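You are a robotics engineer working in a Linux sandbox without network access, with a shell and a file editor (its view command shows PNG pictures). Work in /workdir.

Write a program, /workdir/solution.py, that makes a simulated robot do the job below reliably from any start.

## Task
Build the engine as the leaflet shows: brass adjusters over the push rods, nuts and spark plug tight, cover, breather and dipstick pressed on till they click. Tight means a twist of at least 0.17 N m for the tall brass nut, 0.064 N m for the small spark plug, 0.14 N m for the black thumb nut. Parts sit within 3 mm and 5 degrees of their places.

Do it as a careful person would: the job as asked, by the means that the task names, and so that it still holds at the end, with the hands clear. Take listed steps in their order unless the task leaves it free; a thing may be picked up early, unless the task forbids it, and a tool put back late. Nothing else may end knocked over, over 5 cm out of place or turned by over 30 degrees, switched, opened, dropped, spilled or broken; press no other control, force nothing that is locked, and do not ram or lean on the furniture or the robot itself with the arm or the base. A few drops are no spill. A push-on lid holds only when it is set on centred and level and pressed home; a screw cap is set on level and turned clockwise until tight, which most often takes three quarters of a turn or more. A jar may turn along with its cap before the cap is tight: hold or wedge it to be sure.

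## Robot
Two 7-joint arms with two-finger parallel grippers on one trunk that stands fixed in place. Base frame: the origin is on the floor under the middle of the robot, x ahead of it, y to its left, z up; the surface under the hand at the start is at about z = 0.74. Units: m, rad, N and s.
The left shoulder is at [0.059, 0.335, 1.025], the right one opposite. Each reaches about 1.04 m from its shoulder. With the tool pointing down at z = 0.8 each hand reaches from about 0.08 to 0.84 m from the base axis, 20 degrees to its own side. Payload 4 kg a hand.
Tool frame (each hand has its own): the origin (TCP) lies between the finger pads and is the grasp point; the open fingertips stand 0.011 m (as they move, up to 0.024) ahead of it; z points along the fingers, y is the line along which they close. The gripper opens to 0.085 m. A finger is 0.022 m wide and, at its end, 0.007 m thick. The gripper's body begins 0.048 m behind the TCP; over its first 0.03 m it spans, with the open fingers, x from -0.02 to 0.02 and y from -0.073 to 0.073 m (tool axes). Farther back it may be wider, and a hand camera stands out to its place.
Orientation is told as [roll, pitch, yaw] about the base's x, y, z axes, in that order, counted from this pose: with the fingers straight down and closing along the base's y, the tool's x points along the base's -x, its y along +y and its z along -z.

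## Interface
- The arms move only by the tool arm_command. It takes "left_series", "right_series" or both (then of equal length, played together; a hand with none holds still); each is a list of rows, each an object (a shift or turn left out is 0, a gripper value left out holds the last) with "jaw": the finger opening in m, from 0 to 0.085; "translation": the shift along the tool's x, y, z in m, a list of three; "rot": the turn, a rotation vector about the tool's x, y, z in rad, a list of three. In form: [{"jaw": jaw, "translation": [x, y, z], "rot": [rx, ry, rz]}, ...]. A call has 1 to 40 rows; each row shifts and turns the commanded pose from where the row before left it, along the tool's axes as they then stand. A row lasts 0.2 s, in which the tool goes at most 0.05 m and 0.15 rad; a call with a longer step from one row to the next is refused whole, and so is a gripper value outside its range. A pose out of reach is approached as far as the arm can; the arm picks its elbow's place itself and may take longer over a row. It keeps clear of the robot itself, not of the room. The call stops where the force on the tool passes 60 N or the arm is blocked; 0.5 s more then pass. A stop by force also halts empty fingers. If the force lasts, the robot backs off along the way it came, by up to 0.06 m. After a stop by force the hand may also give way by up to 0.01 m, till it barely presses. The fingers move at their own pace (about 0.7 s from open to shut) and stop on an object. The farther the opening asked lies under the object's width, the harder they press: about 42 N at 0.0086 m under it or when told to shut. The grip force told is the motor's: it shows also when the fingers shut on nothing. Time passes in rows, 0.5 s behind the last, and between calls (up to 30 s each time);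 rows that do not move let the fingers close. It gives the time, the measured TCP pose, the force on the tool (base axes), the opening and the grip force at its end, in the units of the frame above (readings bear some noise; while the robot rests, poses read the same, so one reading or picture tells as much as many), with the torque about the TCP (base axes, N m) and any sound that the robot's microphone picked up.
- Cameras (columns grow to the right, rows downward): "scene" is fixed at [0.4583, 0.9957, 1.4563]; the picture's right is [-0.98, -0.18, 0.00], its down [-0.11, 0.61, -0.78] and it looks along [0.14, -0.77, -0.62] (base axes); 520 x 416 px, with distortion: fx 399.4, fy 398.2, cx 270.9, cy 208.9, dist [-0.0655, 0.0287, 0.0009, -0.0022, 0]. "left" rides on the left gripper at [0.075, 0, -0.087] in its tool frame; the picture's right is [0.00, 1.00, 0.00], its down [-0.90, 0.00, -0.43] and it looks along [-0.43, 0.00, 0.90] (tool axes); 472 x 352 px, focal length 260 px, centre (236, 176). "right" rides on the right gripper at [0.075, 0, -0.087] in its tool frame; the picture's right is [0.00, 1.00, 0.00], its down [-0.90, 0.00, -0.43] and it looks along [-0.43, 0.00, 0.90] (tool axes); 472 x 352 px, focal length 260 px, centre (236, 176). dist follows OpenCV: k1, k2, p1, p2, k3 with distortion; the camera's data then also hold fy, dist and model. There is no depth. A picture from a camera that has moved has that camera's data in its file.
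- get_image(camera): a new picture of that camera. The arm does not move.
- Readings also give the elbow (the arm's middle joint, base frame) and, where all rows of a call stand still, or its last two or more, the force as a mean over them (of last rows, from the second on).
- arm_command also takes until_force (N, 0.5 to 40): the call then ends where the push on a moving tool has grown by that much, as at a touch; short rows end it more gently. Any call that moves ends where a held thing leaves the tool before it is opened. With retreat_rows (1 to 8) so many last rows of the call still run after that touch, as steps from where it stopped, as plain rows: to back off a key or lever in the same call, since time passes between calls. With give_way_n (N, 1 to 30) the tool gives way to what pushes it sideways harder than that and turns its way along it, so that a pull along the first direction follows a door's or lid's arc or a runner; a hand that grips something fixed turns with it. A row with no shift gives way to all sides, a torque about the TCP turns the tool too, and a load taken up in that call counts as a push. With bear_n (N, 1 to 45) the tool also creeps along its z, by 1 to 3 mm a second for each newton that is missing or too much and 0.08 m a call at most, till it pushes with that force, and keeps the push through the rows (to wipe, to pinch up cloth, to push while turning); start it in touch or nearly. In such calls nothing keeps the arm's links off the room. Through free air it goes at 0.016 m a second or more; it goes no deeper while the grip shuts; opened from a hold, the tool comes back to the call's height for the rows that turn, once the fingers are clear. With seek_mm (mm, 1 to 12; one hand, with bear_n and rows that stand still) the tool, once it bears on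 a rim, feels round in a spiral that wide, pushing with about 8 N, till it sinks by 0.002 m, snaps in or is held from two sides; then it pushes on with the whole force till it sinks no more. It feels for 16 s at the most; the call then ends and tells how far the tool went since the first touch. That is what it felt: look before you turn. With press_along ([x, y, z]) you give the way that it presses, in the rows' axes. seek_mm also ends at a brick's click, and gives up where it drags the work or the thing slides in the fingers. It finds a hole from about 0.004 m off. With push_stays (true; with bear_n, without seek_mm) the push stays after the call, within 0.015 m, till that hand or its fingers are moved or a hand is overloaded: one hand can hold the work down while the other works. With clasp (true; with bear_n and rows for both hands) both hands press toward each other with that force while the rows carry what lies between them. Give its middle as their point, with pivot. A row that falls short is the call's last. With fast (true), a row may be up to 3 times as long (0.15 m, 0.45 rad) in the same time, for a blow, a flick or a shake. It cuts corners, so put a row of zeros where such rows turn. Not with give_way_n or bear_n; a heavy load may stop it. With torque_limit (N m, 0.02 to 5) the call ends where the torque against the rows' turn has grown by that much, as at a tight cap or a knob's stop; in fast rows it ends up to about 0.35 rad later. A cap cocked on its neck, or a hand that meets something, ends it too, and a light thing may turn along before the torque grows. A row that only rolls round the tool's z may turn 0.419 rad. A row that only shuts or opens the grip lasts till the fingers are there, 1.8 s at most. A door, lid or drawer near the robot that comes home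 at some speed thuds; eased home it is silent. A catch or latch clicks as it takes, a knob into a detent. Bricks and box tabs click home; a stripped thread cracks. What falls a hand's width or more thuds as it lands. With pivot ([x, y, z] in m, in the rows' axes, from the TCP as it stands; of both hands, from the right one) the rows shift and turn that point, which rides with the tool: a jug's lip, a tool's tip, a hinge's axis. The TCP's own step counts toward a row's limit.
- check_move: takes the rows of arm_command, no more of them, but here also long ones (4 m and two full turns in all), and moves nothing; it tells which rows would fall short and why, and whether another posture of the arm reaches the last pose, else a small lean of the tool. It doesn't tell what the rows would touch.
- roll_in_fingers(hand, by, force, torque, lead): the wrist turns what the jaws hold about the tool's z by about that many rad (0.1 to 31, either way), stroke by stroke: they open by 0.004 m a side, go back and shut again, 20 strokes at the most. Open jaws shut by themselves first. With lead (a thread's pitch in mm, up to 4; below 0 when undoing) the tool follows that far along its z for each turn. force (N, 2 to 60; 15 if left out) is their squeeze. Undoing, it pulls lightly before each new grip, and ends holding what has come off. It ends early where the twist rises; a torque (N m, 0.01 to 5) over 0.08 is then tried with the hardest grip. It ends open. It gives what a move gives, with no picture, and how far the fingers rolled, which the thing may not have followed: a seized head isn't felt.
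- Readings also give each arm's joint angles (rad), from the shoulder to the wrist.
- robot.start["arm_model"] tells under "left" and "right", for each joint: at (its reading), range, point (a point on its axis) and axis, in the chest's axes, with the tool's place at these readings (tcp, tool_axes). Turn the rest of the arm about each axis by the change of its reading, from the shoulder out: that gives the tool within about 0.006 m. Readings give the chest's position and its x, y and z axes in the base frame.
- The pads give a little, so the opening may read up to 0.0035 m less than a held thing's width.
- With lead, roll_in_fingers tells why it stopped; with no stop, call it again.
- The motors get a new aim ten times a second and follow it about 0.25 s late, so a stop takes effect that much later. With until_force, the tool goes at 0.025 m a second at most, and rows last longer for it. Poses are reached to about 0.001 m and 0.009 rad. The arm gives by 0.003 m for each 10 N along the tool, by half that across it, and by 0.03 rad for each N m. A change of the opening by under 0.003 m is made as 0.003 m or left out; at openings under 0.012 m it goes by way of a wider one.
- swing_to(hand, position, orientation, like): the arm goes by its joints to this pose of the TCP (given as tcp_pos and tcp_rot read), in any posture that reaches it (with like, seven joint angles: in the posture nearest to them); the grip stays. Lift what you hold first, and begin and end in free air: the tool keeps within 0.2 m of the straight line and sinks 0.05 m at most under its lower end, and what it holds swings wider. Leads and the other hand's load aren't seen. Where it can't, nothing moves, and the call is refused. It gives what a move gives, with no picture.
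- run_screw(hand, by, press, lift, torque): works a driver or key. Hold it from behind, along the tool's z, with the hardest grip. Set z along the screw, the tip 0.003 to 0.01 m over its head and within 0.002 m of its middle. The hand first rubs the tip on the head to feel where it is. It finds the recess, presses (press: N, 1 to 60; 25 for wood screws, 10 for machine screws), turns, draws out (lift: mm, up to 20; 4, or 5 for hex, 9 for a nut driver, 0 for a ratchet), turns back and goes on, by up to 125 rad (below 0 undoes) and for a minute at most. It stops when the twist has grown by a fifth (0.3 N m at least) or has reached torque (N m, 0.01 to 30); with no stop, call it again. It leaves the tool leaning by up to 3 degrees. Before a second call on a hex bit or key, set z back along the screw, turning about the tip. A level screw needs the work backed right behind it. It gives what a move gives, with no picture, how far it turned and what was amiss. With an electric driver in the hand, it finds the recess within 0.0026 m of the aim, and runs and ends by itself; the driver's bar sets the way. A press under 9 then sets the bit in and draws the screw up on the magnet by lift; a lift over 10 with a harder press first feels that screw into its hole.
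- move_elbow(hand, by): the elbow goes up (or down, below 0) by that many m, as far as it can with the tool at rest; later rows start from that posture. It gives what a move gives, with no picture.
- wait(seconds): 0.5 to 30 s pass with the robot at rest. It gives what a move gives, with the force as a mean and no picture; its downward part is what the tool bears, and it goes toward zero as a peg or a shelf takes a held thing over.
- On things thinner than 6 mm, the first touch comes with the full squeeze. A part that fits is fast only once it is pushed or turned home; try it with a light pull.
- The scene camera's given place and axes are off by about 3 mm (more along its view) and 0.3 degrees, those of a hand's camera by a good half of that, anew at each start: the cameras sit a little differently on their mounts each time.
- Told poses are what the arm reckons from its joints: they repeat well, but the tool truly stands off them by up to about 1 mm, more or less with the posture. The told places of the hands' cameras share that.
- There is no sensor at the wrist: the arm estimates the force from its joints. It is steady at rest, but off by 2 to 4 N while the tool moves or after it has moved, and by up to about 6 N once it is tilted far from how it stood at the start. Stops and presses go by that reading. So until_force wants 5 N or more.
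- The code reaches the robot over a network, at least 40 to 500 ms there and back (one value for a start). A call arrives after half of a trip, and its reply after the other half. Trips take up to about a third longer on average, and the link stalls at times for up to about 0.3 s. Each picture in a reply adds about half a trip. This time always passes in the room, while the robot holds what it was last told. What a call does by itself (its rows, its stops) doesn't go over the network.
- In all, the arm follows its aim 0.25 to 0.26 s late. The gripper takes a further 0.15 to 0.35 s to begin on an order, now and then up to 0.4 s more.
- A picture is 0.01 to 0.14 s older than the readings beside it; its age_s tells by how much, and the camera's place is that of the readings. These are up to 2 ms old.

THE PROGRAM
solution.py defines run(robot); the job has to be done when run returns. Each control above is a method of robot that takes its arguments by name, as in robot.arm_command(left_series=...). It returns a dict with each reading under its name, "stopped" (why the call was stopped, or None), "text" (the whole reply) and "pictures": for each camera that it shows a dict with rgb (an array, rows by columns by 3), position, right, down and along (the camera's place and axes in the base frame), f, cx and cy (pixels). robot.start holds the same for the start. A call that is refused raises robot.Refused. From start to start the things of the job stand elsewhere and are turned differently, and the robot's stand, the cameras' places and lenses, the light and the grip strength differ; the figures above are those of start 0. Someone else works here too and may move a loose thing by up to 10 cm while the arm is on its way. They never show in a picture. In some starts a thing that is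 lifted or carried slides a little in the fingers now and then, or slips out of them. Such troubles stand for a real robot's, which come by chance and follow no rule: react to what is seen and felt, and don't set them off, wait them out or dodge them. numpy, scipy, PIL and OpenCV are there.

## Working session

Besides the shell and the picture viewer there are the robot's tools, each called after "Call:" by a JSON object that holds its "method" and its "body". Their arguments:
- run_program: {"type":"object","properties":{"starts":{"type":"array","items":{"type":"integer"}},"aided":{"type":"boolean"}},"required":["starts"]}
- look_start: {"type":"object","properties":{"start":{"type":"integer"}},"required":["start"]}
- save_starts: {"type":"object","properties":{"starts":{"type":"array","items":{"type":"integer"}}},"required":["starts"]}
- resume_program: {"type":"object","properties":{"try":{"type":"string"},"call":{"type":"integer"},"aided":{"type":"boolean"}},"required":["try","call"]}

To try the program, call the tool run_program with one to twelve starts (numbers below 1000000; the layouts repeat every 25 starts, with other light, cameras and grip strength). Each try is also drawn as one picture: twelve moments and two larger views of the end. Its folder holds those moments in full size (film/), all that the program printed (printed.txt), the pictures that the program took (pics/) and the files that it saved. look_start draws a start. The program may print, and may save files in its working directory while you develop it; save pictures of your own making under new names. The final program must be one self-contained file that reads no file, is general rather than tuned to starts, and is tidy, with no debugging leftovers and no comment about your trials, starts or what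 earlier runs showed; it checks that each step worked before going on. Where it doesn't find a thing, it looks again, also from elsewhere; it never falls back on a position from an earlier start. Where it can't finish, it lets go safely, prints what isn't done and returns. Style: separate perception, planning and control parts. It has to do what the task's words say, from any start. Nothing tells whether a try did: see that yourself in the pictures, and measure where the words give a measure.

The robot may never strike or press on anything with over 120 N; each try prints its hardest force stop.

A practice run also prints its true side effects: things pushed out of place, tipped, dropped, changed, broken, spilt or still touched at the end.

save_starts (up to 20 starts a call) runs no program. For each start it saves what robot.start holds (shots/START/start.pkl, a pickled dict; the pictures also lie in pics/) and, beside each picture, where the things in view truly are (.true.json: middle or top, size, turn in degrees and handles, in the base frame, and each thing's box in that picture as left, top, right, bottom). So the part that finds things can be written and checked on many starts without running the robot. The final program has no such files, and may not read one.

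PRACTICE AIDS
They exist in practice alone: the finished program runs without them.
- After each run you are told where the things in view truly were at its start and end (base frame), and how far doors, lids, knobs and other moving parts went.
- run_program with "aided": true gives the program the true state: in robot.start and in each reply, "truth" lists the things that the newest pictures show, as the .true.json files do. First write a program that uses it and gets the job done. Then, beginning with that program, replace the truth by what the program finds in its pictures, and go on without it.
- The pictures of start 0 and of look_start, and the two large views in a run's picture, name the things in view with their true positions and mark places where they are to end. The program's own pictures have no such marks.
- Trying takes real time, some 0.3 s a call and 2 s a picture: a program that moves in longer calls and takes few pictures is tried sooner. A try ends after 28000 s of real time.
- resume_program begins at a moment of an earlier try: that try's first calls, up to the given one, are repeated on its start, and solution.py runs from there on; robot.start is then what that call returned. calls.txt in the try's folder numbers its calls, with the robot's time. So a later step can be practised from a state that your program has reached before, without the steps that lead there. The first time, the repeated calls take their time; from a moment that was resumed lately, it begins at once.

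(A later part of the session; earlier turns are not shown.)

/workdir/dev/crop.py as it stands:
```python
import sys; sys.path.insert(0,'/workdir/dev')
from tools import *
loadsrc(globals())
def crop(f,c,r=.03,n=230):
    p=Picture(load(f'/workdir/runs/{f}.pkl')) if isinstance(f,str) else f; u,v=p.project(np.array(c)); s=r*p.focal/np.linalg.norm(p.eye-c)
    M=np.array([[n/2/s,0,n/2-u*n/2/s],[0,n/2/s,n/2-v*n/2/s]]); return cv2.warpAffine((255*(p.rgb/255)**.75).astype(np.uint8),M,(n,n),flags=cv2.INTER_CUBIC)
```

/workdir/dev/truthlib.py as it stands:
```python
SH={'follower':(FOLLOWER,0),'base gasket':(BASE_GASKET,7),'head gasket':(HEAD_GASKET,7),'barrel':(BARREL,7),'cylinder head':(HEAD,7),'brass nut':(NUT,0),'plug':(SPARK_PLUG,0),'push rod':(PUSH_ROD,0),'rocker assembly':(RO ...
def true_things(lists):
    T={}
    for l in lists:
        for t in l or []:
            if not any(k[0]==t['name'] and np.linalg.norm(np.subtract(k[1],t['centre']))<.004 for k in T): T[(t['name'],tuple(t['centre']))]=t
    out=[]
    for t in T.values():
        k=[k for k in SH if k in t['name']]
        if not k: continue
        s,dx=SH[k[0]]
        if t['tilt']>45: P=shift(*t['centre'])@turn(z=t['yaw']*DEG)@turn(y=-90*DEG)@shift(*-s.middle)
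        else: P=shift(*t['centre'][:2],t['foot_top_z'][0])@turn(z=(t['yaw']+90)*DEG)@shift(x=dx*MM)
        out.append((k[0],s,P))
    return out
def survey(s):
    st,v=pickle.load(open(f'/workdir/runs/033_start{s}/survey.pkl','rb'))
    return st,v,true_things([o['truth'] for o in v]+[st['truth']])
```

```bash
cd /workdir && cat src/30_parts.py src/40_vision.py
```

```text
# --- The kit. A part's frame has its origin under the middle of its bore or axis, and lies
# --- parallel to the engine's once the part is fitted: z up, the push rods toward -x.

TABLE = 0.74
STUDS = [(x, y) for x in (30, -30) for y in (40, -40)]
VALVE_LINES = (10.5, -10.5)
ROCKER_STUD, PLUG_HOLE, OIL_TUBE, NIPPLE = (-22, 0), (30, 0), (-32, -108), (30, -108)


ROUND = 24  # the symmetry of a round part
UPRIGHT, LYING, UPSIDE_DOWN = np.eye(4), turn(y=-math.pi / 2), turn(x=math.pi)
ON_ANY_SIDE = (UPRIGHT, LYING, turn(y=math.pi / 2), turn(x=math.pi / 2), turn(x=-math.pi / 2), UPSIDE_DOWN)


class Part(Shape):
    """A named shape. symmetry counts the turns about z that leave it as it was; attitudes
    are the ways that it can lie, the usual one first."""

    def __init__(self, name, *solids, spacing=1.2, symmetry=1, attitudes=(UPRIGHT,)):
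        super().__init__(*solids, spacing=spacing)
        self.name, self.symmetry = name, symmetry
        self.rests = [shift(*-apply(attitude, self.middle)[:2], -apply(attitude, self.hull)[:, 2].min())
                      @ attitude for attitude in attitudes]

    def can_turn(self, place):
        """Whether a turn about the vertical makes a difference to it at this pose."""
        return self.symmetry != ROUND or abs(place[2, 2]) < 0.9

    def look_alikes(self, rest):
        """The turns about the vertical after which its outline is much the same."""
        sides = np.ptp(apply(rest, self.hull)[:, :2], axis=0)
        count = 1 if not self.can_turn(rest) else 4 if sides.min() > 0.9 * sides.max() else 2
        return np.arange(count) * 2 * math.pi / count


def flange(zs, **looks):
    return Solid((-60, 46), (-52, 52), zs, 8, **looks)


def plate(name, height, colour, *marks, **traits):
    """A flange with the bore, the push rods' window and the holes for the studs."""
    return Part(name, flange((0, height), colour=colour, edges="t"), hole(41.3, height), *marks,
                Solid((-51.3, -34.7), (-18.2, 18.2), (height, height), 3, edges="t"),
                *[hole(6.5, height, x, y) for x, y in STUDS], spacing=2.5, **traits)


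def walls(xs, ys, zs, thickness):
    spans = [((x, x + thickness), ys) for x in (xs[0], xs[1] - thickness)]
    spans += [(xs, (y, y + thickness)) for y in (ys[0], ys[1] - thickness)]
    return [Solid(*span, zs, colour="metal", edges="") for span in spans]


CRANKCASE = Part(
    "crankcase",
    Solid((-79, 70), (-143, 124), (0, 6), colour="red", edges="tb"),
    Solid((-68, 58), (-62, 62), (6, 70), 14, edges=""),
    Solid((-54, 54), (-128, -50), (6, 46), 12, edges=""),
    flange((70, 80), colour="metal", edges="t"),
    rod(40.5, (80, 117), edges="ts"),
    rod(73.5, (-101.7, -77.7), 0, 46.7, colour="black", frame=ALONG_Y),
    rod(20, (-110, -62), 0, 46.7, edges="", frame=ALONG_Y),
    rod(19.8, (46, 94.7), *OIL_TUBE, edges="ts"), hole(10.7, 94.7, *OIL_TUBE),
    rod(18, (46, 68), *NIPPLE, edges="ts"), rod(9.6, (68, 80), *NIPPLE, edges=""),
    *[hole(10.7, 80, -43, y) for y in VALVE_LINES],
    *[rod(11, (6, 12), x, y, edges="") for x in (-69, 60) for y in (-133, 114)],
    *[rod(5.5, (80, 177), x, y, edges="ts") for x, y in STUDS], spacing=3)
SOCKETS = [(105, 20, 12.3, 14), (63, 20, 12.3, 14), (21, 18, 10.5, 17),
           (-21, 14.5, 6.5, 33), (-63, 14.5, 6.5, 33), (-105, 20, 11.5, 51)]
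RACK = Part(
    "rack", Solid((-20.2, 20.2), (-124, 124), (0, 3.5), colour="slate", edges="t"),
    *[rod(outside, (3.5, top), 0, y, edges="ts" if top > 20 else "") for y, outside, _, top in SOCKETS],
    *[hole(inside, top, 0, y) for y, _, inside, top in SOCKETS], spacing=2.5)
GASKET_REST = Part(
    "gasket rest", Solid((-24, 24), (-126, 126), (0, 2), colour="wood", edges="t"),
    *[Solid((-45, 45), (y - 4, y + 4), (2, 12), colour="wood", edges="t") for y in (-97, -39, 39, 97)],
    spacing=4, symmetry=2)
LEAFLET = Part(
    "leaflet", Solid((0, 304), (-213, 213), (-2, 0), colour="white", edges="t", frame=turn(y=-60 * DEG)),
    spacing=8)

FOLLOWER = Part(
    "cam follower",
    rod(11, (0, 12), colour="metal", edges="bs"), rod(11.5, (12, 14.7), colour="black", edges="tb"),
    rod(11.5, (14.7, 27), colour="metal", edges="s"), rod(10.7, (27, 28), colour="metal", edges="t"),
    spacing=1, symmetry=ROUND, attitudes=(UPRIGHT, LYING))
BASE_GASKET = plate("base gasket", 1.5, "yellow")
HEAD_GASKET = plate("head gasket", 1.5, "copper")
BARREL = plate("barrel", 56, "black", hole(44.5, 56))
HEAD = Part(
    "cylinder head", flange((0, 26), colour="metal", edges="t"), *[hole(6.5, 26, x, y) for x, y in STUDS],
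    hole(9.5, 26, *PLUG_HOLE), hole(19, 26, *PLUG_HOLE), rod(5.5, (26, 69), *ROCKER_STUD, edges="ts"),
    *walls((-58, 14), (-24, 24), (26, 34), 4), *walls((-54.6, 10.6), (-20.5, 20.5), (26, 41.5), 2.7),
    Solid((-54.6, 10.6), (-20.5, 20.5), (41.5, 41.5), 3, edges="t"),
    Solid((-51.9, 7.9), (-17.8, 17.8), (41.5, 41.5), 1, edges="t"),
    *[hole(6, 26, -43, y) for y in VALVE_LINES], *[rod(15, (26, 41), 0, y, edges="t") for y in VALVE_LINES],
    spacing=2.5)
NUT = Part(
    "brass nut", rod(14.7, (0, 16.9), colour="yellow"), rod(22, (16.9, 30), colour="yellow"), hole(5.7, 30),
    symmetry=ROUND, attitudes=(LYING, UPRIGHT, UPSIDE_DOWN))
SPARK_PLUG = Part(
    "spark plug", rod(10, (0, 10), edges="bs"), rod(17, (10, 21), colour="metal", edges="s"),
    rod(12.4, (21, 57), colour="white", edges="ts"), rod(5.8, (57, 66), colour="metal", edges="ts"),
    symmetry=ROUND, attitudes=(UPRIGHT, LYING))
PUSH_ROD = Part("push rod", rod(5.7, (0, 92), colour="metal"), symmetry=ROUND, attitudes=(LYING,))
ROCKER = Part(
    "rocker", Solid((-8.1, 8.1), (-6.6, 6.6), (0, 32.3), 1.5, "metal", "t"), hole(5.9, 32.3),
    *[Solid(xs, (y - 3.8, y + 3.8), (-8, 0), colour="black", edges="t", frame=shift(z=0.030) @ turn(y=slope))
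      for y in VALVE_LINES for xs, slope in (((-25, 1), -0.2), ((-1, 24), 0.2))],
    *[rod(7.8, (25, 30.4), -20.5, y, colour="yellow", edges="t") for y in VALVE_LINES])
THUMB_NUT = Part(
    "thumb nut", rod(14, (0, 3.5), colour="black", edges="b"), rod(21.7, (3.5, 14), colour="black"),
    hole(5.8, 14), symmetry=ROUND, attitudes=(UPRIGHT, LYING, UPSIDE_DOWN))
COVER = Part(
    "rocker cover", Solid((-35.6, 35.6), (-23.7, 23.7), (0, 43), 4, "red"),
    *[Solid((-27, 27), (y - 1.5, y + 1.5), (43, 45), edges="t") for y in (-12, -4, 4, 12)],
    spacing=2.5, symmetry=2, attitudes=ON_ANY_SIDE)
DIPSTICK = Part(
    "dipstick", rod(4.5, (0, 35.5), colour="metal", edges="s"), rod(11, (35.5, 44.5), colour="black", edges="s"),
    rod(19.3, (44.5, 63.7), colour="yellow"), symmetry=ROUND, attitudes=(LYING, UPSIDE_DOWN))
BREATHER = Part(
    "breather", rod(17.4, (0, 10), colour="black", edges="bs"), rod(28.7, (10, 13), edges=""),
    rod(27.9, (13, 26), colour="blue", edges="bs"), rod(28.7, (26, 29.2), colour="metal", edges="t"),
    symmetry=ROUND, attitudes=(UPRIGHT, LYING, UPSIDE_DOWN))


# =============================================================================
# Perception: pictures, and finding shapes in them by their colours and edges.
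# =============================================================================

class Picture:
    """A picture with its camera's pose. screens are the things known to block the view."""

    def __init__(self, data, correction=np.eye(4), screens=()):
        axes = np.column_stack([data["right"], data["down"], data["along"]])
        self.stand_at(pose(data["position"], Rotation.from_matrix(axes).as_matrix()) @ correction)
        self.focal = data["f"]
        self.centre = np.array([data["cx"], data["cy"]]) - 0.5
        self.rgb = np.asarray(data["rgb"], np.float32)
        self.size = np.array(self.rgb.shape[1::-1])
        self.tones = cv2.GaussianBlur(np.log(self.rgb + 25), (0, 0), 0.5)
        self.screens = list(screens)

    def stand_at(self, camera):
        self.camera, self.eye, self.to_camera = camera, camera[:3, 3], inverse(camera)

    def project(self, points):
        local = apply(self.to_camera, points)
        return local[..., :2] / np.maximum(local[..., 2:], 1e-3) * self.focal + self.centre

    def shows(self, points, things=(), border=3):
        """Which of the points are in the picture, hidden neither by its screens nor by the things."""
        pixels = self.project(points)
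        shown = ((pixels > border) & (pixels < self.size - 1 - border)).all(1)
        for screen in [*self.screens, *things]:
            shown[shown] = ~screen.hides(points[shown], self.eye)
        return shown

    def outline(self, shape, place, things=()):
        """The edge points of the shape that show, with their pixels and normals in the picture."""
        points, tangents = shape.visible_edges(apply(inverse(place), self.eye))
        shown = self.shows(apply(place, points), things)
        points, tangents = points[shown], tangents[shown]
        pixels = self.project(apply(place, points))
        runs = unit(self.project(apply(place, points + 0.1 * MM * tangents)) - pixels)
        return points, pixels, runs[:, ::-1] * [1, -1]

    @cached_property
    def colour_maps(self):
        """For each of the colours, how well each pixel matches it, with the mat as the yardstick."""
        logs = np.log(cv2.GaussianBlur(self.rgb, (0, 0), 0.6) + 8)
        tints = np.stack([logs[..., 0] - logs[..., 1], logs[..., 2] - logs[..., 1], logs[..., 1]])
        greenish = (np.abs(tints[0] + 0.22) < 0.11) & (np.abs(tints[1] + 0.18) < 0.13)
        mat = np.median(tints[:, greenish], 1) if greenish.mean() > 0.02 else np.array([-0.22, -0.18, 4.8])
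        tints = (tints - mat[:, None, None]).astype(np.float32)
        maps = [np.prod([np.clip(0.5 + np.minimum(tint - low, high - tint) / softness, 0, 1)
                         for tint, (low, high), softness in zip(tints, ranges, (0.08, 0.08, 0.25))], 0)
                for ranges in COLOURS.values()]
        return np.array(maps, np.float16)

    @cached_property
    def edge_maps(self):
        """For each of twelve normals, how clearly an edge runs across it at each pixel."""
        across, down = (cv2.Scharr(self.tones, cv2.CV_32F, *d) / 32 for d in ((1, 0), (0, 1)))
        xx, xy, yy = ((a * b).sum(2) for a, b in ((across, across), (across, down), (down, down)))
        angles = np.arange(12) * math.pi / 6
        maps = [((xx - yy) * math.cos(a) + 2 * xy * math.sin(a)) / (xx + yy + 0.06 ** 2) for a in angles]
        return np.array([cv2.GaussianBlur(m, (0, 0), 0.8) for m in maps], np.float16)

    def look_up(self, maps, layers, points):
        """The maps' values, each point in its own layer, where the points fall."""
        pixels = np.clip(np.rint(self.project(points)), 0, self.size - 1).astype(int)
        return maps[layers, pixels[..., 1], pixels[..., 0]].astype(np.float32)

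    def edge_scores(self, shape, place, shifts, things=()):
        """How well the shape's edges lie on the picture's after each shift, and how many show."""
        points, _, normals = self.outline(shape, place, things)
        if len(points) < 8:
            return np.zeros(len(shifts)), 0
        some = some_of(np.arange(len(points)), 160)
        layers = np.rint(np.arctan2(normals[some, 1], normals[some, 0]) * 12 / math.pi).astype(int) % 12
        moved = apply(place, points[some]) + shifts[:, None]
        return self.look_up(self.edge_maps, layers, moved).mean(1), len(points)

    def colour_scores(self, shape, place, shifts, things=()):
        """How well the shape's colours match the picture's after each shift, and how many show."""
        points, colours = shape.visible_patches(apply(inverse(place), self.eye))
        points = apply(place, points)
        shown = self.shows(points, things)
        if not shown.any():
            return np.zeros(len(shifts)), 0
        return self.look_up(self.colour_maps, colours[shown], points[shown] + shifts[:, None]).mean(1), shown.sum()

    def nearest_edges(self, pixels, normals, reach):
        """For each pixel, how far along its normal an edge lies, and how clear that is (0 to 1)."""
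        steps = np.arange(-2 * math.ceil(reach) - 2, 2 * math.ceil(reach) + 3) / 2
        lines = pixels[:, None] + steps[:, None] * normals[:, None]
        aside = normals[:, None, ::-1] * [1, -1]
        profiles = sum(sample(self.tones, lines + k * aside) for k in (-0.8, 0, 0.8)) / 3
        slopes = np.linalg.norm(profiles[:, 2:] - profiles[:, :-2], axis=2)
        before, here, after = slopes[:, :-2], slopes[:, 1:-1], slopes[:, 2:]
        clarity = np.where((here >= before) & (here > after), here ** 2 / (here ** 2 + 0.12 ** 2), 0)
        offsets = steps[2:-2] + 0.25 * (after - before) / np.maximum(2 * here - before - after, 1e-6)
        best = np.argmax(clarity * np.sqrt(here) * np.exp(-(steps[2:-2] / reach) ** 2), 1)
        rows = np.arange(len(pixels))
        return np.clip(offsets[rows, best], -reach - 1, reach + 1), clarity[rows, best]


def sample(image, pixels):
    """The image's values at an array (rows by columns by 2) of pixels."""
    return cv2.remap(image, pixels.astype(np.float32), None, cv2.INTER_LINEAR,
                     borderMode=cv2.BORDER_REPLICATE)


def grid(spans, step, axes=np.eye(3)):
    """Shifts on a grid that reaches this far to both sides along each of the axes."""
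    lines = [np.arange(-round(span / step), round(span / step) + 1) * step for span in spans]
    return np.stack(np.meshgrid(*lines), -1).reshape(-1, len(spans)) @ axes[:, :len(spans)].T


@dataclass
class Sighting:
    """A pose for a shape, with how well its edges and its colours (0 to 1) bear it out."""
    pose: np.ndarray
    edges: float
    colours: float

    @property
    def score(self):
        return math.sqrt(max(self.edges, 0) * self.colours)


class View:
    """What some pictures show between the things that are known to be there."""

    def __init__(self, pictures, things=()):
        self.pictures, self.things = list(pictures), list(things)

    def scores(self, shape, place, shifts=np.zeros((1, 3))):
        """How well the edges and how well the colours match after each of the shifts."""
        means = []
        for measure in (Picture.edge_scores, Picture.colour_scores):
            results = [measure(picture, shape, place, shifts, self.things) for picture in self.pictures]
            total = sum((scores * count for scores, count in results), np.zeros(len(shifts)))
            means.append(total / max(sum(count for _, count in results), 1))
        return means

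    def judge(self, shape, place):
        edges, colours = self.scores(shape, place)
        return Sighting(place, float(edges[0]), float(colours[0]))

    def best_of(self, shape, places, shifts, costs=0.0):
        """The best match among the poses after any of the shifts."""
        best = []
        for place in places:
            edges, colours = self.scores(shape, place, shifts)
            totals = edges + 0.5 * colours - costs
            best.append((totals.max(), shift(*shifts[totals.argmax()]) @ place))
        return max(best, key=lambda pair: pair[0])[1]

    def fit(self, shape, guess, freedom, about=None, reaches=(3, 2, 1.5, 1.5)):
        """Moves the shape from the guess until its edges lie on those of the pictures.

        freedom is the spread allowed in three shifts and three turns, in the axes of about
        (by default the base's, at the shape's middle); 0 holds that one fixed.
        """
        about = shift(*apply(guess, shape.middle)) if about is None else about
        held, spread = inverse(about) @ guess, np.array(freedom, float)
        basis = np.diag(spread)[spread > 0]

        def placed(values):
            twist = values @ basis
            return about @ shift(*twist[:3]) @ turn(*twist[3:]) @ held

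        values = np.zeros(len(basis))
        for reach in reaches:
            nudged = [placed(values + 0.01 * nudge) for nudge in np.eye(len(basis))]
            slopes, offsets, clarity = self._edge_offsets(shape, placed(values), nudged, reach)
            slopes, step = slopes / 0.01, np.zeros(len(basis))
            for _ in range(4):
                weights = clarity / (1 + ((offsets - slopes @ step) / (0.4 * reach)) ** 2) ** 2
                step = np.linalg.solve(slopes.T * weights @ slopes + np.eye(len(basis)),
                                       slopes.T @ (weights * offsets) - values)
            values = values + step
        return placed(values)

    def _edge_offsets(self, shape, place, nudged, reach):
        """For each edge point: how far each nudged pose moves it, and the edge found near it."""
        rows = [(np.zeros((0, len(nudged))), np.zeros(0), np.zeros(0))]
        for picture in self.pictures:
            points, pixels, normals = picture.outline(shape, place, self.things)
            if len(points):
                moved = np.array([picture.project(apply(other, points)) - pixels for other in nudged])
                rows.append((np.sum(moved * normals, 2).T, *picture.nearest_edges(pixels, normals, reach)))
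        return [np.concatenate(column) for column in zip(*rows)]

    def best_for(self, part, place, count=3):
        """The view through those of its pictures that show the part fullest and closest."""
        middle = apply(place, part.middle)

        def worth(picture):
            points = part.visible_patches(apply(inverse(place), picture.eye), most=20)[0]
            shown = picture.shows(apply(place, points), self.things)
            return shown.sum() / max(len(shown), 1) / np.linalg.norm(picture.eye - middle)

        return View(sorted(self.pictures, key=worth, reverse=True)[:count], self.things)

    def settle(self, part, place, reach, spin):
        """A sighting of a part that rests within reach and within the angle spin of this pose."""
        turns = part.can_turn(place)
        while True:
            middle, step = apply(place, part.middle), max(reach / 7, 0.6 * MM)
            angles = np.linspace(-spin, spin, 5) if turns else [0]
            places = [shift(*middle) @ turn(z=angle) @ shift(*-middle) @ place for angle in angles]
            place = self.best_of(part, places, grid([reach] * 2, step))
            if reach < 7 * MM and (spin < 0.15 or not turns):
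                break
            reach, spin = reach / 2, spin / 2.5
        return self.judge(part, self.fit(part, place, (3 * MM, 3 * MM, 0, 0, 0, 0.05 * turns)))

    def candidates(self, part, rest, spots, most):
        """Rough poses, the likeliest first, for the part lying like rest on one of the spots."""
        points, colours = part.visible_patches(rest[2, :3] * 10, most=40)
        points = apply(rest, points)
        common = colours == np.bincount(colours).argmax()
        anchor = np.argmin(np.linalg.norm(points - points[common].mean(0), axis=1) + ~common)
        offsets = points - points[anchor] * [1, 1, 0]
        seen = self._matches(spots + offsets[anchor], colours[anchor])
        likely = np.nansum(seen, 0) > 0.5 * np.maximum(np.isfinite(seen).sum(0), 1)
        spots, shown = spots[likely], np.isfinite(seen[:, likely])
        if not len(spots):
            return []
        yaws = np.arange(24 if part.can_turn(rest) else 1) * math.pi / 12
        rim = along_outline(cv2.convexHull(offsets[:, :2].astype(np.float32))[:, 0], 1e3)[0]
        rim = lifted(rim + unit(rim - rim.mean(0)) * (4 * part.spacing + 0.1 * part.radius), offsets[anchor, 2])
        layers = np.r_[colours, np.full(len(rim), colours[anchor])]
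        weights = np.r_[np.full(len(offsets), 1 / len(offsets)), np.full(len(rim), -0.6 / len(rim))]
        scores = np.zeros((len(yaws), len(spots)))
        for picture, mask in zip(self.pictures, shown):
            for row, yaw in zip(scores, yaws):
                probes = spots[mask, None] + apply(turn(z=yaw), np.vstack([offsets, rim]))
                row[mask] += picture.look_up(picture.colour_maps, layers, probes) @ weights
        scores /= shown.sum(0) + 0.3
        found = []
        while len(found) < most and scores.max() > 0.25:
            row, column = np.unravel_index(scores.argmax(), scores.shape)
            found.append(shift(*spots[column]) @ turn(z=yaws[row]) @ shift(*-points[anchor] * [1, 1, 0]) @ rest)
            scores[:, np.linalg.norm(spots - spots[column], axis=1) < 0.7 * part.radius] = 0
        return found

    def _matches(self, points, colour):
        """For each picture and point, how well it has the colour; not a number where it is hidden."""
        matches = np.array([picture.look_up(picture.colour_maps, colour, points) for picture in self.pictures])
        promising = matches.max(0) > 0.5
        for picture, row in zip(self.pictures, matches):
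            shown = promising.copy()
            shown[promising] = picture.shows(points[promising], self.things)
            row[~shown] = np.nan
        return matches

    def search(self, part, rest, spots, most):
        """Sightings of the part lying like rest on one of the spots."""
        sightings = []
        for rough in self.candidates(part, rest, spots, most):
            middle = apply(rough, part.middle)
            near = self.best_for(part, rough)
            guesses = [shift(*middle) @ turn(z=angle) @ shift(*-middle) @ rough for angle in part.look_alikes(rest)]
            tries = [near.settle(part, guess, 3 * MM + part.radius / 5, 0.26) for guess in guesses]
            sightings.append(max(tries, key=lambda sighting: sighting.score))
        return sightings


def true_mount(shots):
    """Where a hand's camera truly sits in its tool frame, from how the open fingers show in it."""
    view = View(Picture(shot) for shot in shots)
    for picture in view.pictures:
        picture.stand_at(CAMERA_MOUNT)
    shifts = grid([9 * MM] * 3, 0.75 * MM)
    scores = sum(picture.edge_scores(OPEN_PADS, np.eye(4), shifts)[0] for picture in view.pictures)
    pads = view.fit(OPEN_PADS, shift(*shifts[scores.argmax()]), [20 * MM] * 3 + [0.002] * 3, reaches=(2, 1.5, 1.5, 1.5))
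    return inverse(pads) @ CAMERA_MOUNT
```

```bash
cd /workdir && cat src/45_world.py src/50_kinematics.py src/70_control.py; cat dev/t_detect.py
```

```text
class HeightMap:
    """How high the things reach at each place of the bench, each grown sideways by a margin."""

    CORNER, EXTENT = np.array([0.1, -0.8]), np.array([1.0, 1.7])

    def __init__(self, things, margin):
        self.cell = max(margin / 3, MM)
        self.heights = np.full((self.EXTENT / self.cell).astype(int), TABLE, np.float32)
        for thing in things:
            points = apply(thing.pose, thing.shape.skin)
            np.maximum.at(self.heights, self._cells(points), points[:, 2].astype(np.float32))
        size = 2 * round(margin / self.cell) + 1
        disc = cv2.getStructuringElement(cv2.MORPH_ELLIPSE if size > 3 else cv2.MORPH_RECT, (size, size))
        self.heights = cv2.dilate(self.heights, disc)

    def _cells(self, points):
        return tuple(np.clip(((points[..., axis] - self.CORNER[axis]) / self.cell).astype(np.int32),
                             0, self.heights.shape[axis] - 1) for axis in (0, 1))

    def under(self, points):
        return self.heights[self._cells(points)]

    def clearance(self, frames, points):
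        """For each of the frames, how far its points stay above the things."""
        frames = np.asarray(frames, np.float32).reshape(-1, 4, 4)
        placed = points.astype(np.float32) @ frames[:, :3, :3].transpose(0, 2, 1) + frames[:, None, :3, 3]
        return (placed[..., 2] - self.under(placed)).min(1)


BENCH_MIDDLE, BENCH_HALF = np.array([0.61, 0.05, TABLE]), (0.39, 0.68)


def spots_for(part, things, around=BENCH_MIDDLE, spans=BENCH_HALF, highest=7 * MM):
    """Places where the part could lie, on the mat or on those of the things that are no higher."""
    spots = around + grid(spans, np.clip(part.radius / 7, 2.5 * MM, 12 * MM))
    spots[:, 2] = HeightMap(things, MM).under(spots)
    return spots[spots[:, 2] < TABLE + highest]


# =============================================================================
# Planning: what the arms can reach.
# =============================================================================

class Kinematics:
    """One arm as shoulder, elbow and wrist, with the elbow free to swivel about their line."""

    LIMITS = np.array([3.05, 2.19, 3.05, 2.53, 3.05, 2.04, 3.05])
    UPPER_ARM, FOREARM, HAND = 0.4208, 0.3143, 0.309

    def __init__(self, start, side):
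        chest = np.array(start["chest position"])
        points = np.array(start["arm_model"][side]["point"]) + chest
        self.shoulder = np.array([points[0, 0], points[0, 1], points[1, 2]])
        self.outward = 1 if side == "left" else -1
        self.signs = np.array([-1, 1, 1, 1, 1, 1, 1] if side == "left" else [1, 1, -1, 1, -1, 1, -1])

    def _triangle(self, tools):
        wrist = tools[:, :3, 3] - self.HAND * tools[:, :3, 2]
        span = np.linalg.norm(wrist - self.shoulder, axis=1)
        along = (wrist - self.shoulder) / span[:, None]
        upward = unit(UP - along * along[:, 2:])
        return wrist, span, along, upward, self.outward * np.cross(upward, along)

    def swivel(self, tool, elbow):
        """How far the elbow leans outward from its highest place."""
        _, _, _, upward, sideways = self._triangle(tool[None])
        arm = elbow - self.shoulder
        return math.atan2(arm @ sideways[0], arm @ upward[0])

    def solve(self, tools, swivel=0.3):
        """Joint angles, reach to spare, elbow and wrist for each of the tool poses."""
        tools = np.asarray(tools).reshape(-1, 4, 4)
        wrist, span, along, upward, sideways = self._triangle(tools)
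        spare = self.UPPER_ARM + self.FOREARM - span
        span = np.clip(span, 0.15, self.UPPER_ARM + self.FOREARM - 0.001)
        foot = (self.UPPER_ARM ** 2 - self.FOREARM ** 2 + span ** 2) / (2 * span)
        height = np.sqrt(self.UPPER_ARM ** 2 - foot ** 2)
        out = math.cos(swivel) * upward + math.sin(swivel) * sideways
        upper = along * foot[:, None] + out * height[:, None]
        fore = unit(along * span[:, None] - upper)
        hinge = unit(np.cross(upper, fore))
        hand = np.stack([np.cross(hinge, fore), hinge, fore], 1) @ tools[:, :3, :3]
        heading = np.arctan2(upper[:, 1], upper[:, 0])
        level = np.stack([-np.sin(heading), np.cos(heading), 0 * heading], 1)
        angles = np.stack([
            heading,
            np.arccos(np.clip(unit(upper)[:, 2], -1, 1)),
            np.arctan2(np.sum(np.cross(level, hinge) * unit(upper), 1), np.sum(level * hinge, 1)),
            np.arccos(np.clip(np.sum(unit(upper) * fore, 1), -1, 1)),
            np.arctan2(hand[:, 1, 2], hand[:, 0, 2]),
            np.arccos(np.clip(hand[:, 2, 2], -1, 1)),
            np.arctan2(-hand[:, 2, 1], hand[:, 2, 0])], 1)
        return angles * self.signs, spare, self.shoulder + upper, wrist

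    def ease(self, tools, roll_matters=True):
        """From 1 (comfortable) down to 0 (at the arm's limits) and below, for each tool pose."""
        angles, spare, _, _ = self.solve(tools)
        room = self.LIMITS - np.abs(angles)
        terms = [(spare - 0.008) / 0.04, (room[:, 3] - 0.1) / 0.3, (room[:, 4] - 0.7) / 0.6,
                 (room[:, 5] - 0.05) / 0.2, (angles[:, 5] - 0.3) / 0.3]
        if roll_matters:
            terms.append((room[:, 6] - 0.2) / 0.5)
        return np.minimum(np.min(terms, 0), 1.0)

    def unwound(self, start, roll, end):
        """The extra turns for glide that keep the last joint, now at roll, off its stops."""
        best = []
        for turns in (0, 1, -1):
            poses = [start] + glide(start, end, extra_turns=turns)
            rolls = np.unwrap(self.solve(poses)[0][:, 6])
            rolls += roll - rolls[0]
            best.append((max(np.abs(rolls[1:]).max(), self.LIMITS[6] - 0.1), len(poses), turns))
        return min(best)[2]


# =============================================================================
# Control: one arm with its gripper and camera.
# =============================================================================

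class Hand:
    """Moves one tool through poses of the base frame and keeps its latest readings."""

    ROWS_PER_CALL = 40

    def __init__(self, robot, side):
        self.robot, self.side = robot, side
        self.kinematics = Kinematics(robot.start, side)
        self.read(robot.start)
        self.aim = self.pose.copy()
        self.jaw = self.opening

    def read(self, reply):
        def reading(name):
            return np.array(reply[f"{self.side}_{name}"], float)
        self.reply = reply
        facing = Rotation.from_euler("xyz", reading("tcp_rot")).as_matrix()
        self.pose = pose(reading("tcp_pos"), facing) @ FINGERS_DOWN
        self.force = reading("contact_force")
        self.opening = float(reading("grip_width"))
        self.joints = reading("joint angles")
        self.elbow = reading("elbow")
        return reply

    def call(self, control, **arguments):
        """One of the robot's own skills; it leaves the aim where the tool then stands."""
        reply = self.read(getattr(self.robot, control)(hand=self.side, **arguments))
        self.aim = self.pose.copy()
        return reply

    def rows(self, poses, jaw=None):
        rows, last = [], self.aim
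        for target in poses:
            step = inverse(last) @ target
            rows.append({"translation": step[:3, 3].tolist(), "rot": rotation_vector(step).tolist()})
            last = target
        if jaw is not None:
            rows[0]["jaw"] = self.jaw = float(np.clip(jaw, 0, 0.085))
        return rows

    def send(self, poses, jaw=None, **options):
        """One call through these poses. True if it ran to its end and the tool followed."""
        series = {f"{self.side}_series": self.rows(poses, jaw)}
        self.read(self.robot.arm_command(**series, **options))
        distance, angle = gap(poses[-1], self.pose)
        followed = not self.reply["stopped"] and distance < 3 * MM and angle < 0.03
        self.aim = poses[-1].copy() if followed else self.pose.copy()
        return followed

    def follow(self, poses, jaw=None):
        """Goes through free air along these poses and comes to rest at the last."""
        poses = list(poses) + [poses[-1]]
        calls = math.ceil(len(poses) / self.ROWS_PER_CALL)
        for part in np.array_split(np.array(poses), calls):
            if not self.send(list(part), jaw):
                distance, angle = gap(part[-1], self.pose)
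                if self.reply["stopped"] or distance > 15 * MM or angle > 0.1:
                    raise Trouble(f"the {self.side} arm fell short: {self.reply['stopped']}")
                self.send(glide(self.aim, part[-1]) + [part[-1]])
            jaw = None

    def move(self, *targets, jaw=None, step=0.045):
        """Straight from target to target, rolling the way that the wrist allows."""
        poses, last, roll = [], self.aim, self.joints[6]
        for target in targets:
            turns = self.kinematics.unwound(last, roll, target)
            leg = glide(last, target, step, extra_turns=turns)
            rolls = np.unwrap(self.kinematics.solve([last] + leg)[0][:, 6])
            poses, last, roll = poses + leg, target, roll + rolls[-1] - rolls[0]
        self.follow(poses, jaw)

    def trim(self, target, tolerance=0.4 * MM, tries=3):
        """Works off the small error that is left after a move."""
        for _ in range(tries):
            distance, angle = gap(self.pose, target)
            if distance < tolerance and angle < 0.006:
                break
            error = inverse(self.pose) @ target
            goal = self.aim @ pose(0.8 * error[:3, 3]) @ turn(*0.8 * rotation_vector(error))
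            self.send(glide(self.aim, goal) + [goal])
        self.aim = target.copy() if gap(self.pose, target)[0] < 2 * tolerance else self.pose.copy()

    def grip(self, jaw):
        aim = self.aim
        self.send([aim], jaw)
        return self.opening
exec(open('/workdir/dev/crop.py').read()); exec(open('/workdir/dev/truthlib.py').read())
import time
np.set_printoptions(suppress=True,linewidth=200,precision=2)
def pictures(v):
    out=[]
    for side in('left','right'):
        vs=[o for o in v if o['side']==side]; M=true_mount([o['pic'] for o in vs])
        told=[inverse(o['T'])@Picture(o['pic']).camera for o in vs]
        told=pose(np.mean([t[:3,3] for t in told],0),CAMERA_MOUNT[:3,:3])
        for o in vs:
            p=Picture(o['pic'],inverse(told)@M); p.screens=[Thing(fingers(85),p.camera@inverse(M))]; out.append(p)
    return out
if __name__=='__main__':
  for s in map(int,sys.argv[1:]):
    st,v,truth=survey(s); t0=time.time(); view=View(pictures(v)); print('==',s,'cal %.1f'%(time.time()-t0))
    for part,n in ((CRANKCASE,1),(LEAFLET,1),(RACK,1),(BASE_GASKET,1),(HEAD_GASKET,1),(GASKET_REST,1),(BARREL,1),(HEAD,1),(COVER,1),(BREATHER,1),(DIPSTICK,1),(NUT,4),(ROCKER,1),(THUMB_NUT,1),(FOLLOWER,2)):
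        t0=time.time()
        if part in(BASE_GASKET,HEAD_GASKET): spots=spots_for(part,[])+[0,0,.012]
        elif part is GASKET_REST: spots=spots_for(part,[])
        else: spots=spots_for(part,view.things)
        found=sorted(view.search(part,part.rests[0],spots,n+2),key=lambda f:-f.score); txt=''
        for k,f in enumerate(found):
            tr=[P for _,sh,P in truth if sh is part]
            e=min([(np.linalg.norm(apply(P,part.middle)-apply(f.pose,part.middle))*1e3,np.degrees(np.arccos(np.clip(P[:3,2]@f.pose[:3,2],-1,1)) if part.symmetry==ROUND else abs(wrap(yaw_of(P)-yaw_of(f.pose),2*np.pi/part.symmetry)))) for P in tr]) if tr else None
            txt+=('*' if k<n else ' ')+'%.2f/%.2f'%(f.edges,f.colours)+(('(%.1f %.0f)'%e if e else '(%.0f %.0f %.0f)'%(*f.pose[:2,3]*1e3,yaw_of(f.pose)/DEG)) if k<n else '')+' '
        view.things+=[Thing(part,f.pose) for f in found[:n]]
        print('%-13s %.1fs'%(part.name,time.time()-t0),txt)
    ims=[]
    for p in view.pictures:
        ims.append(overlay(p,[(t.shape,t.pose) for t in view.things],scale=1,box=(0,0,472,352)))
    sheet(ims,4)
```

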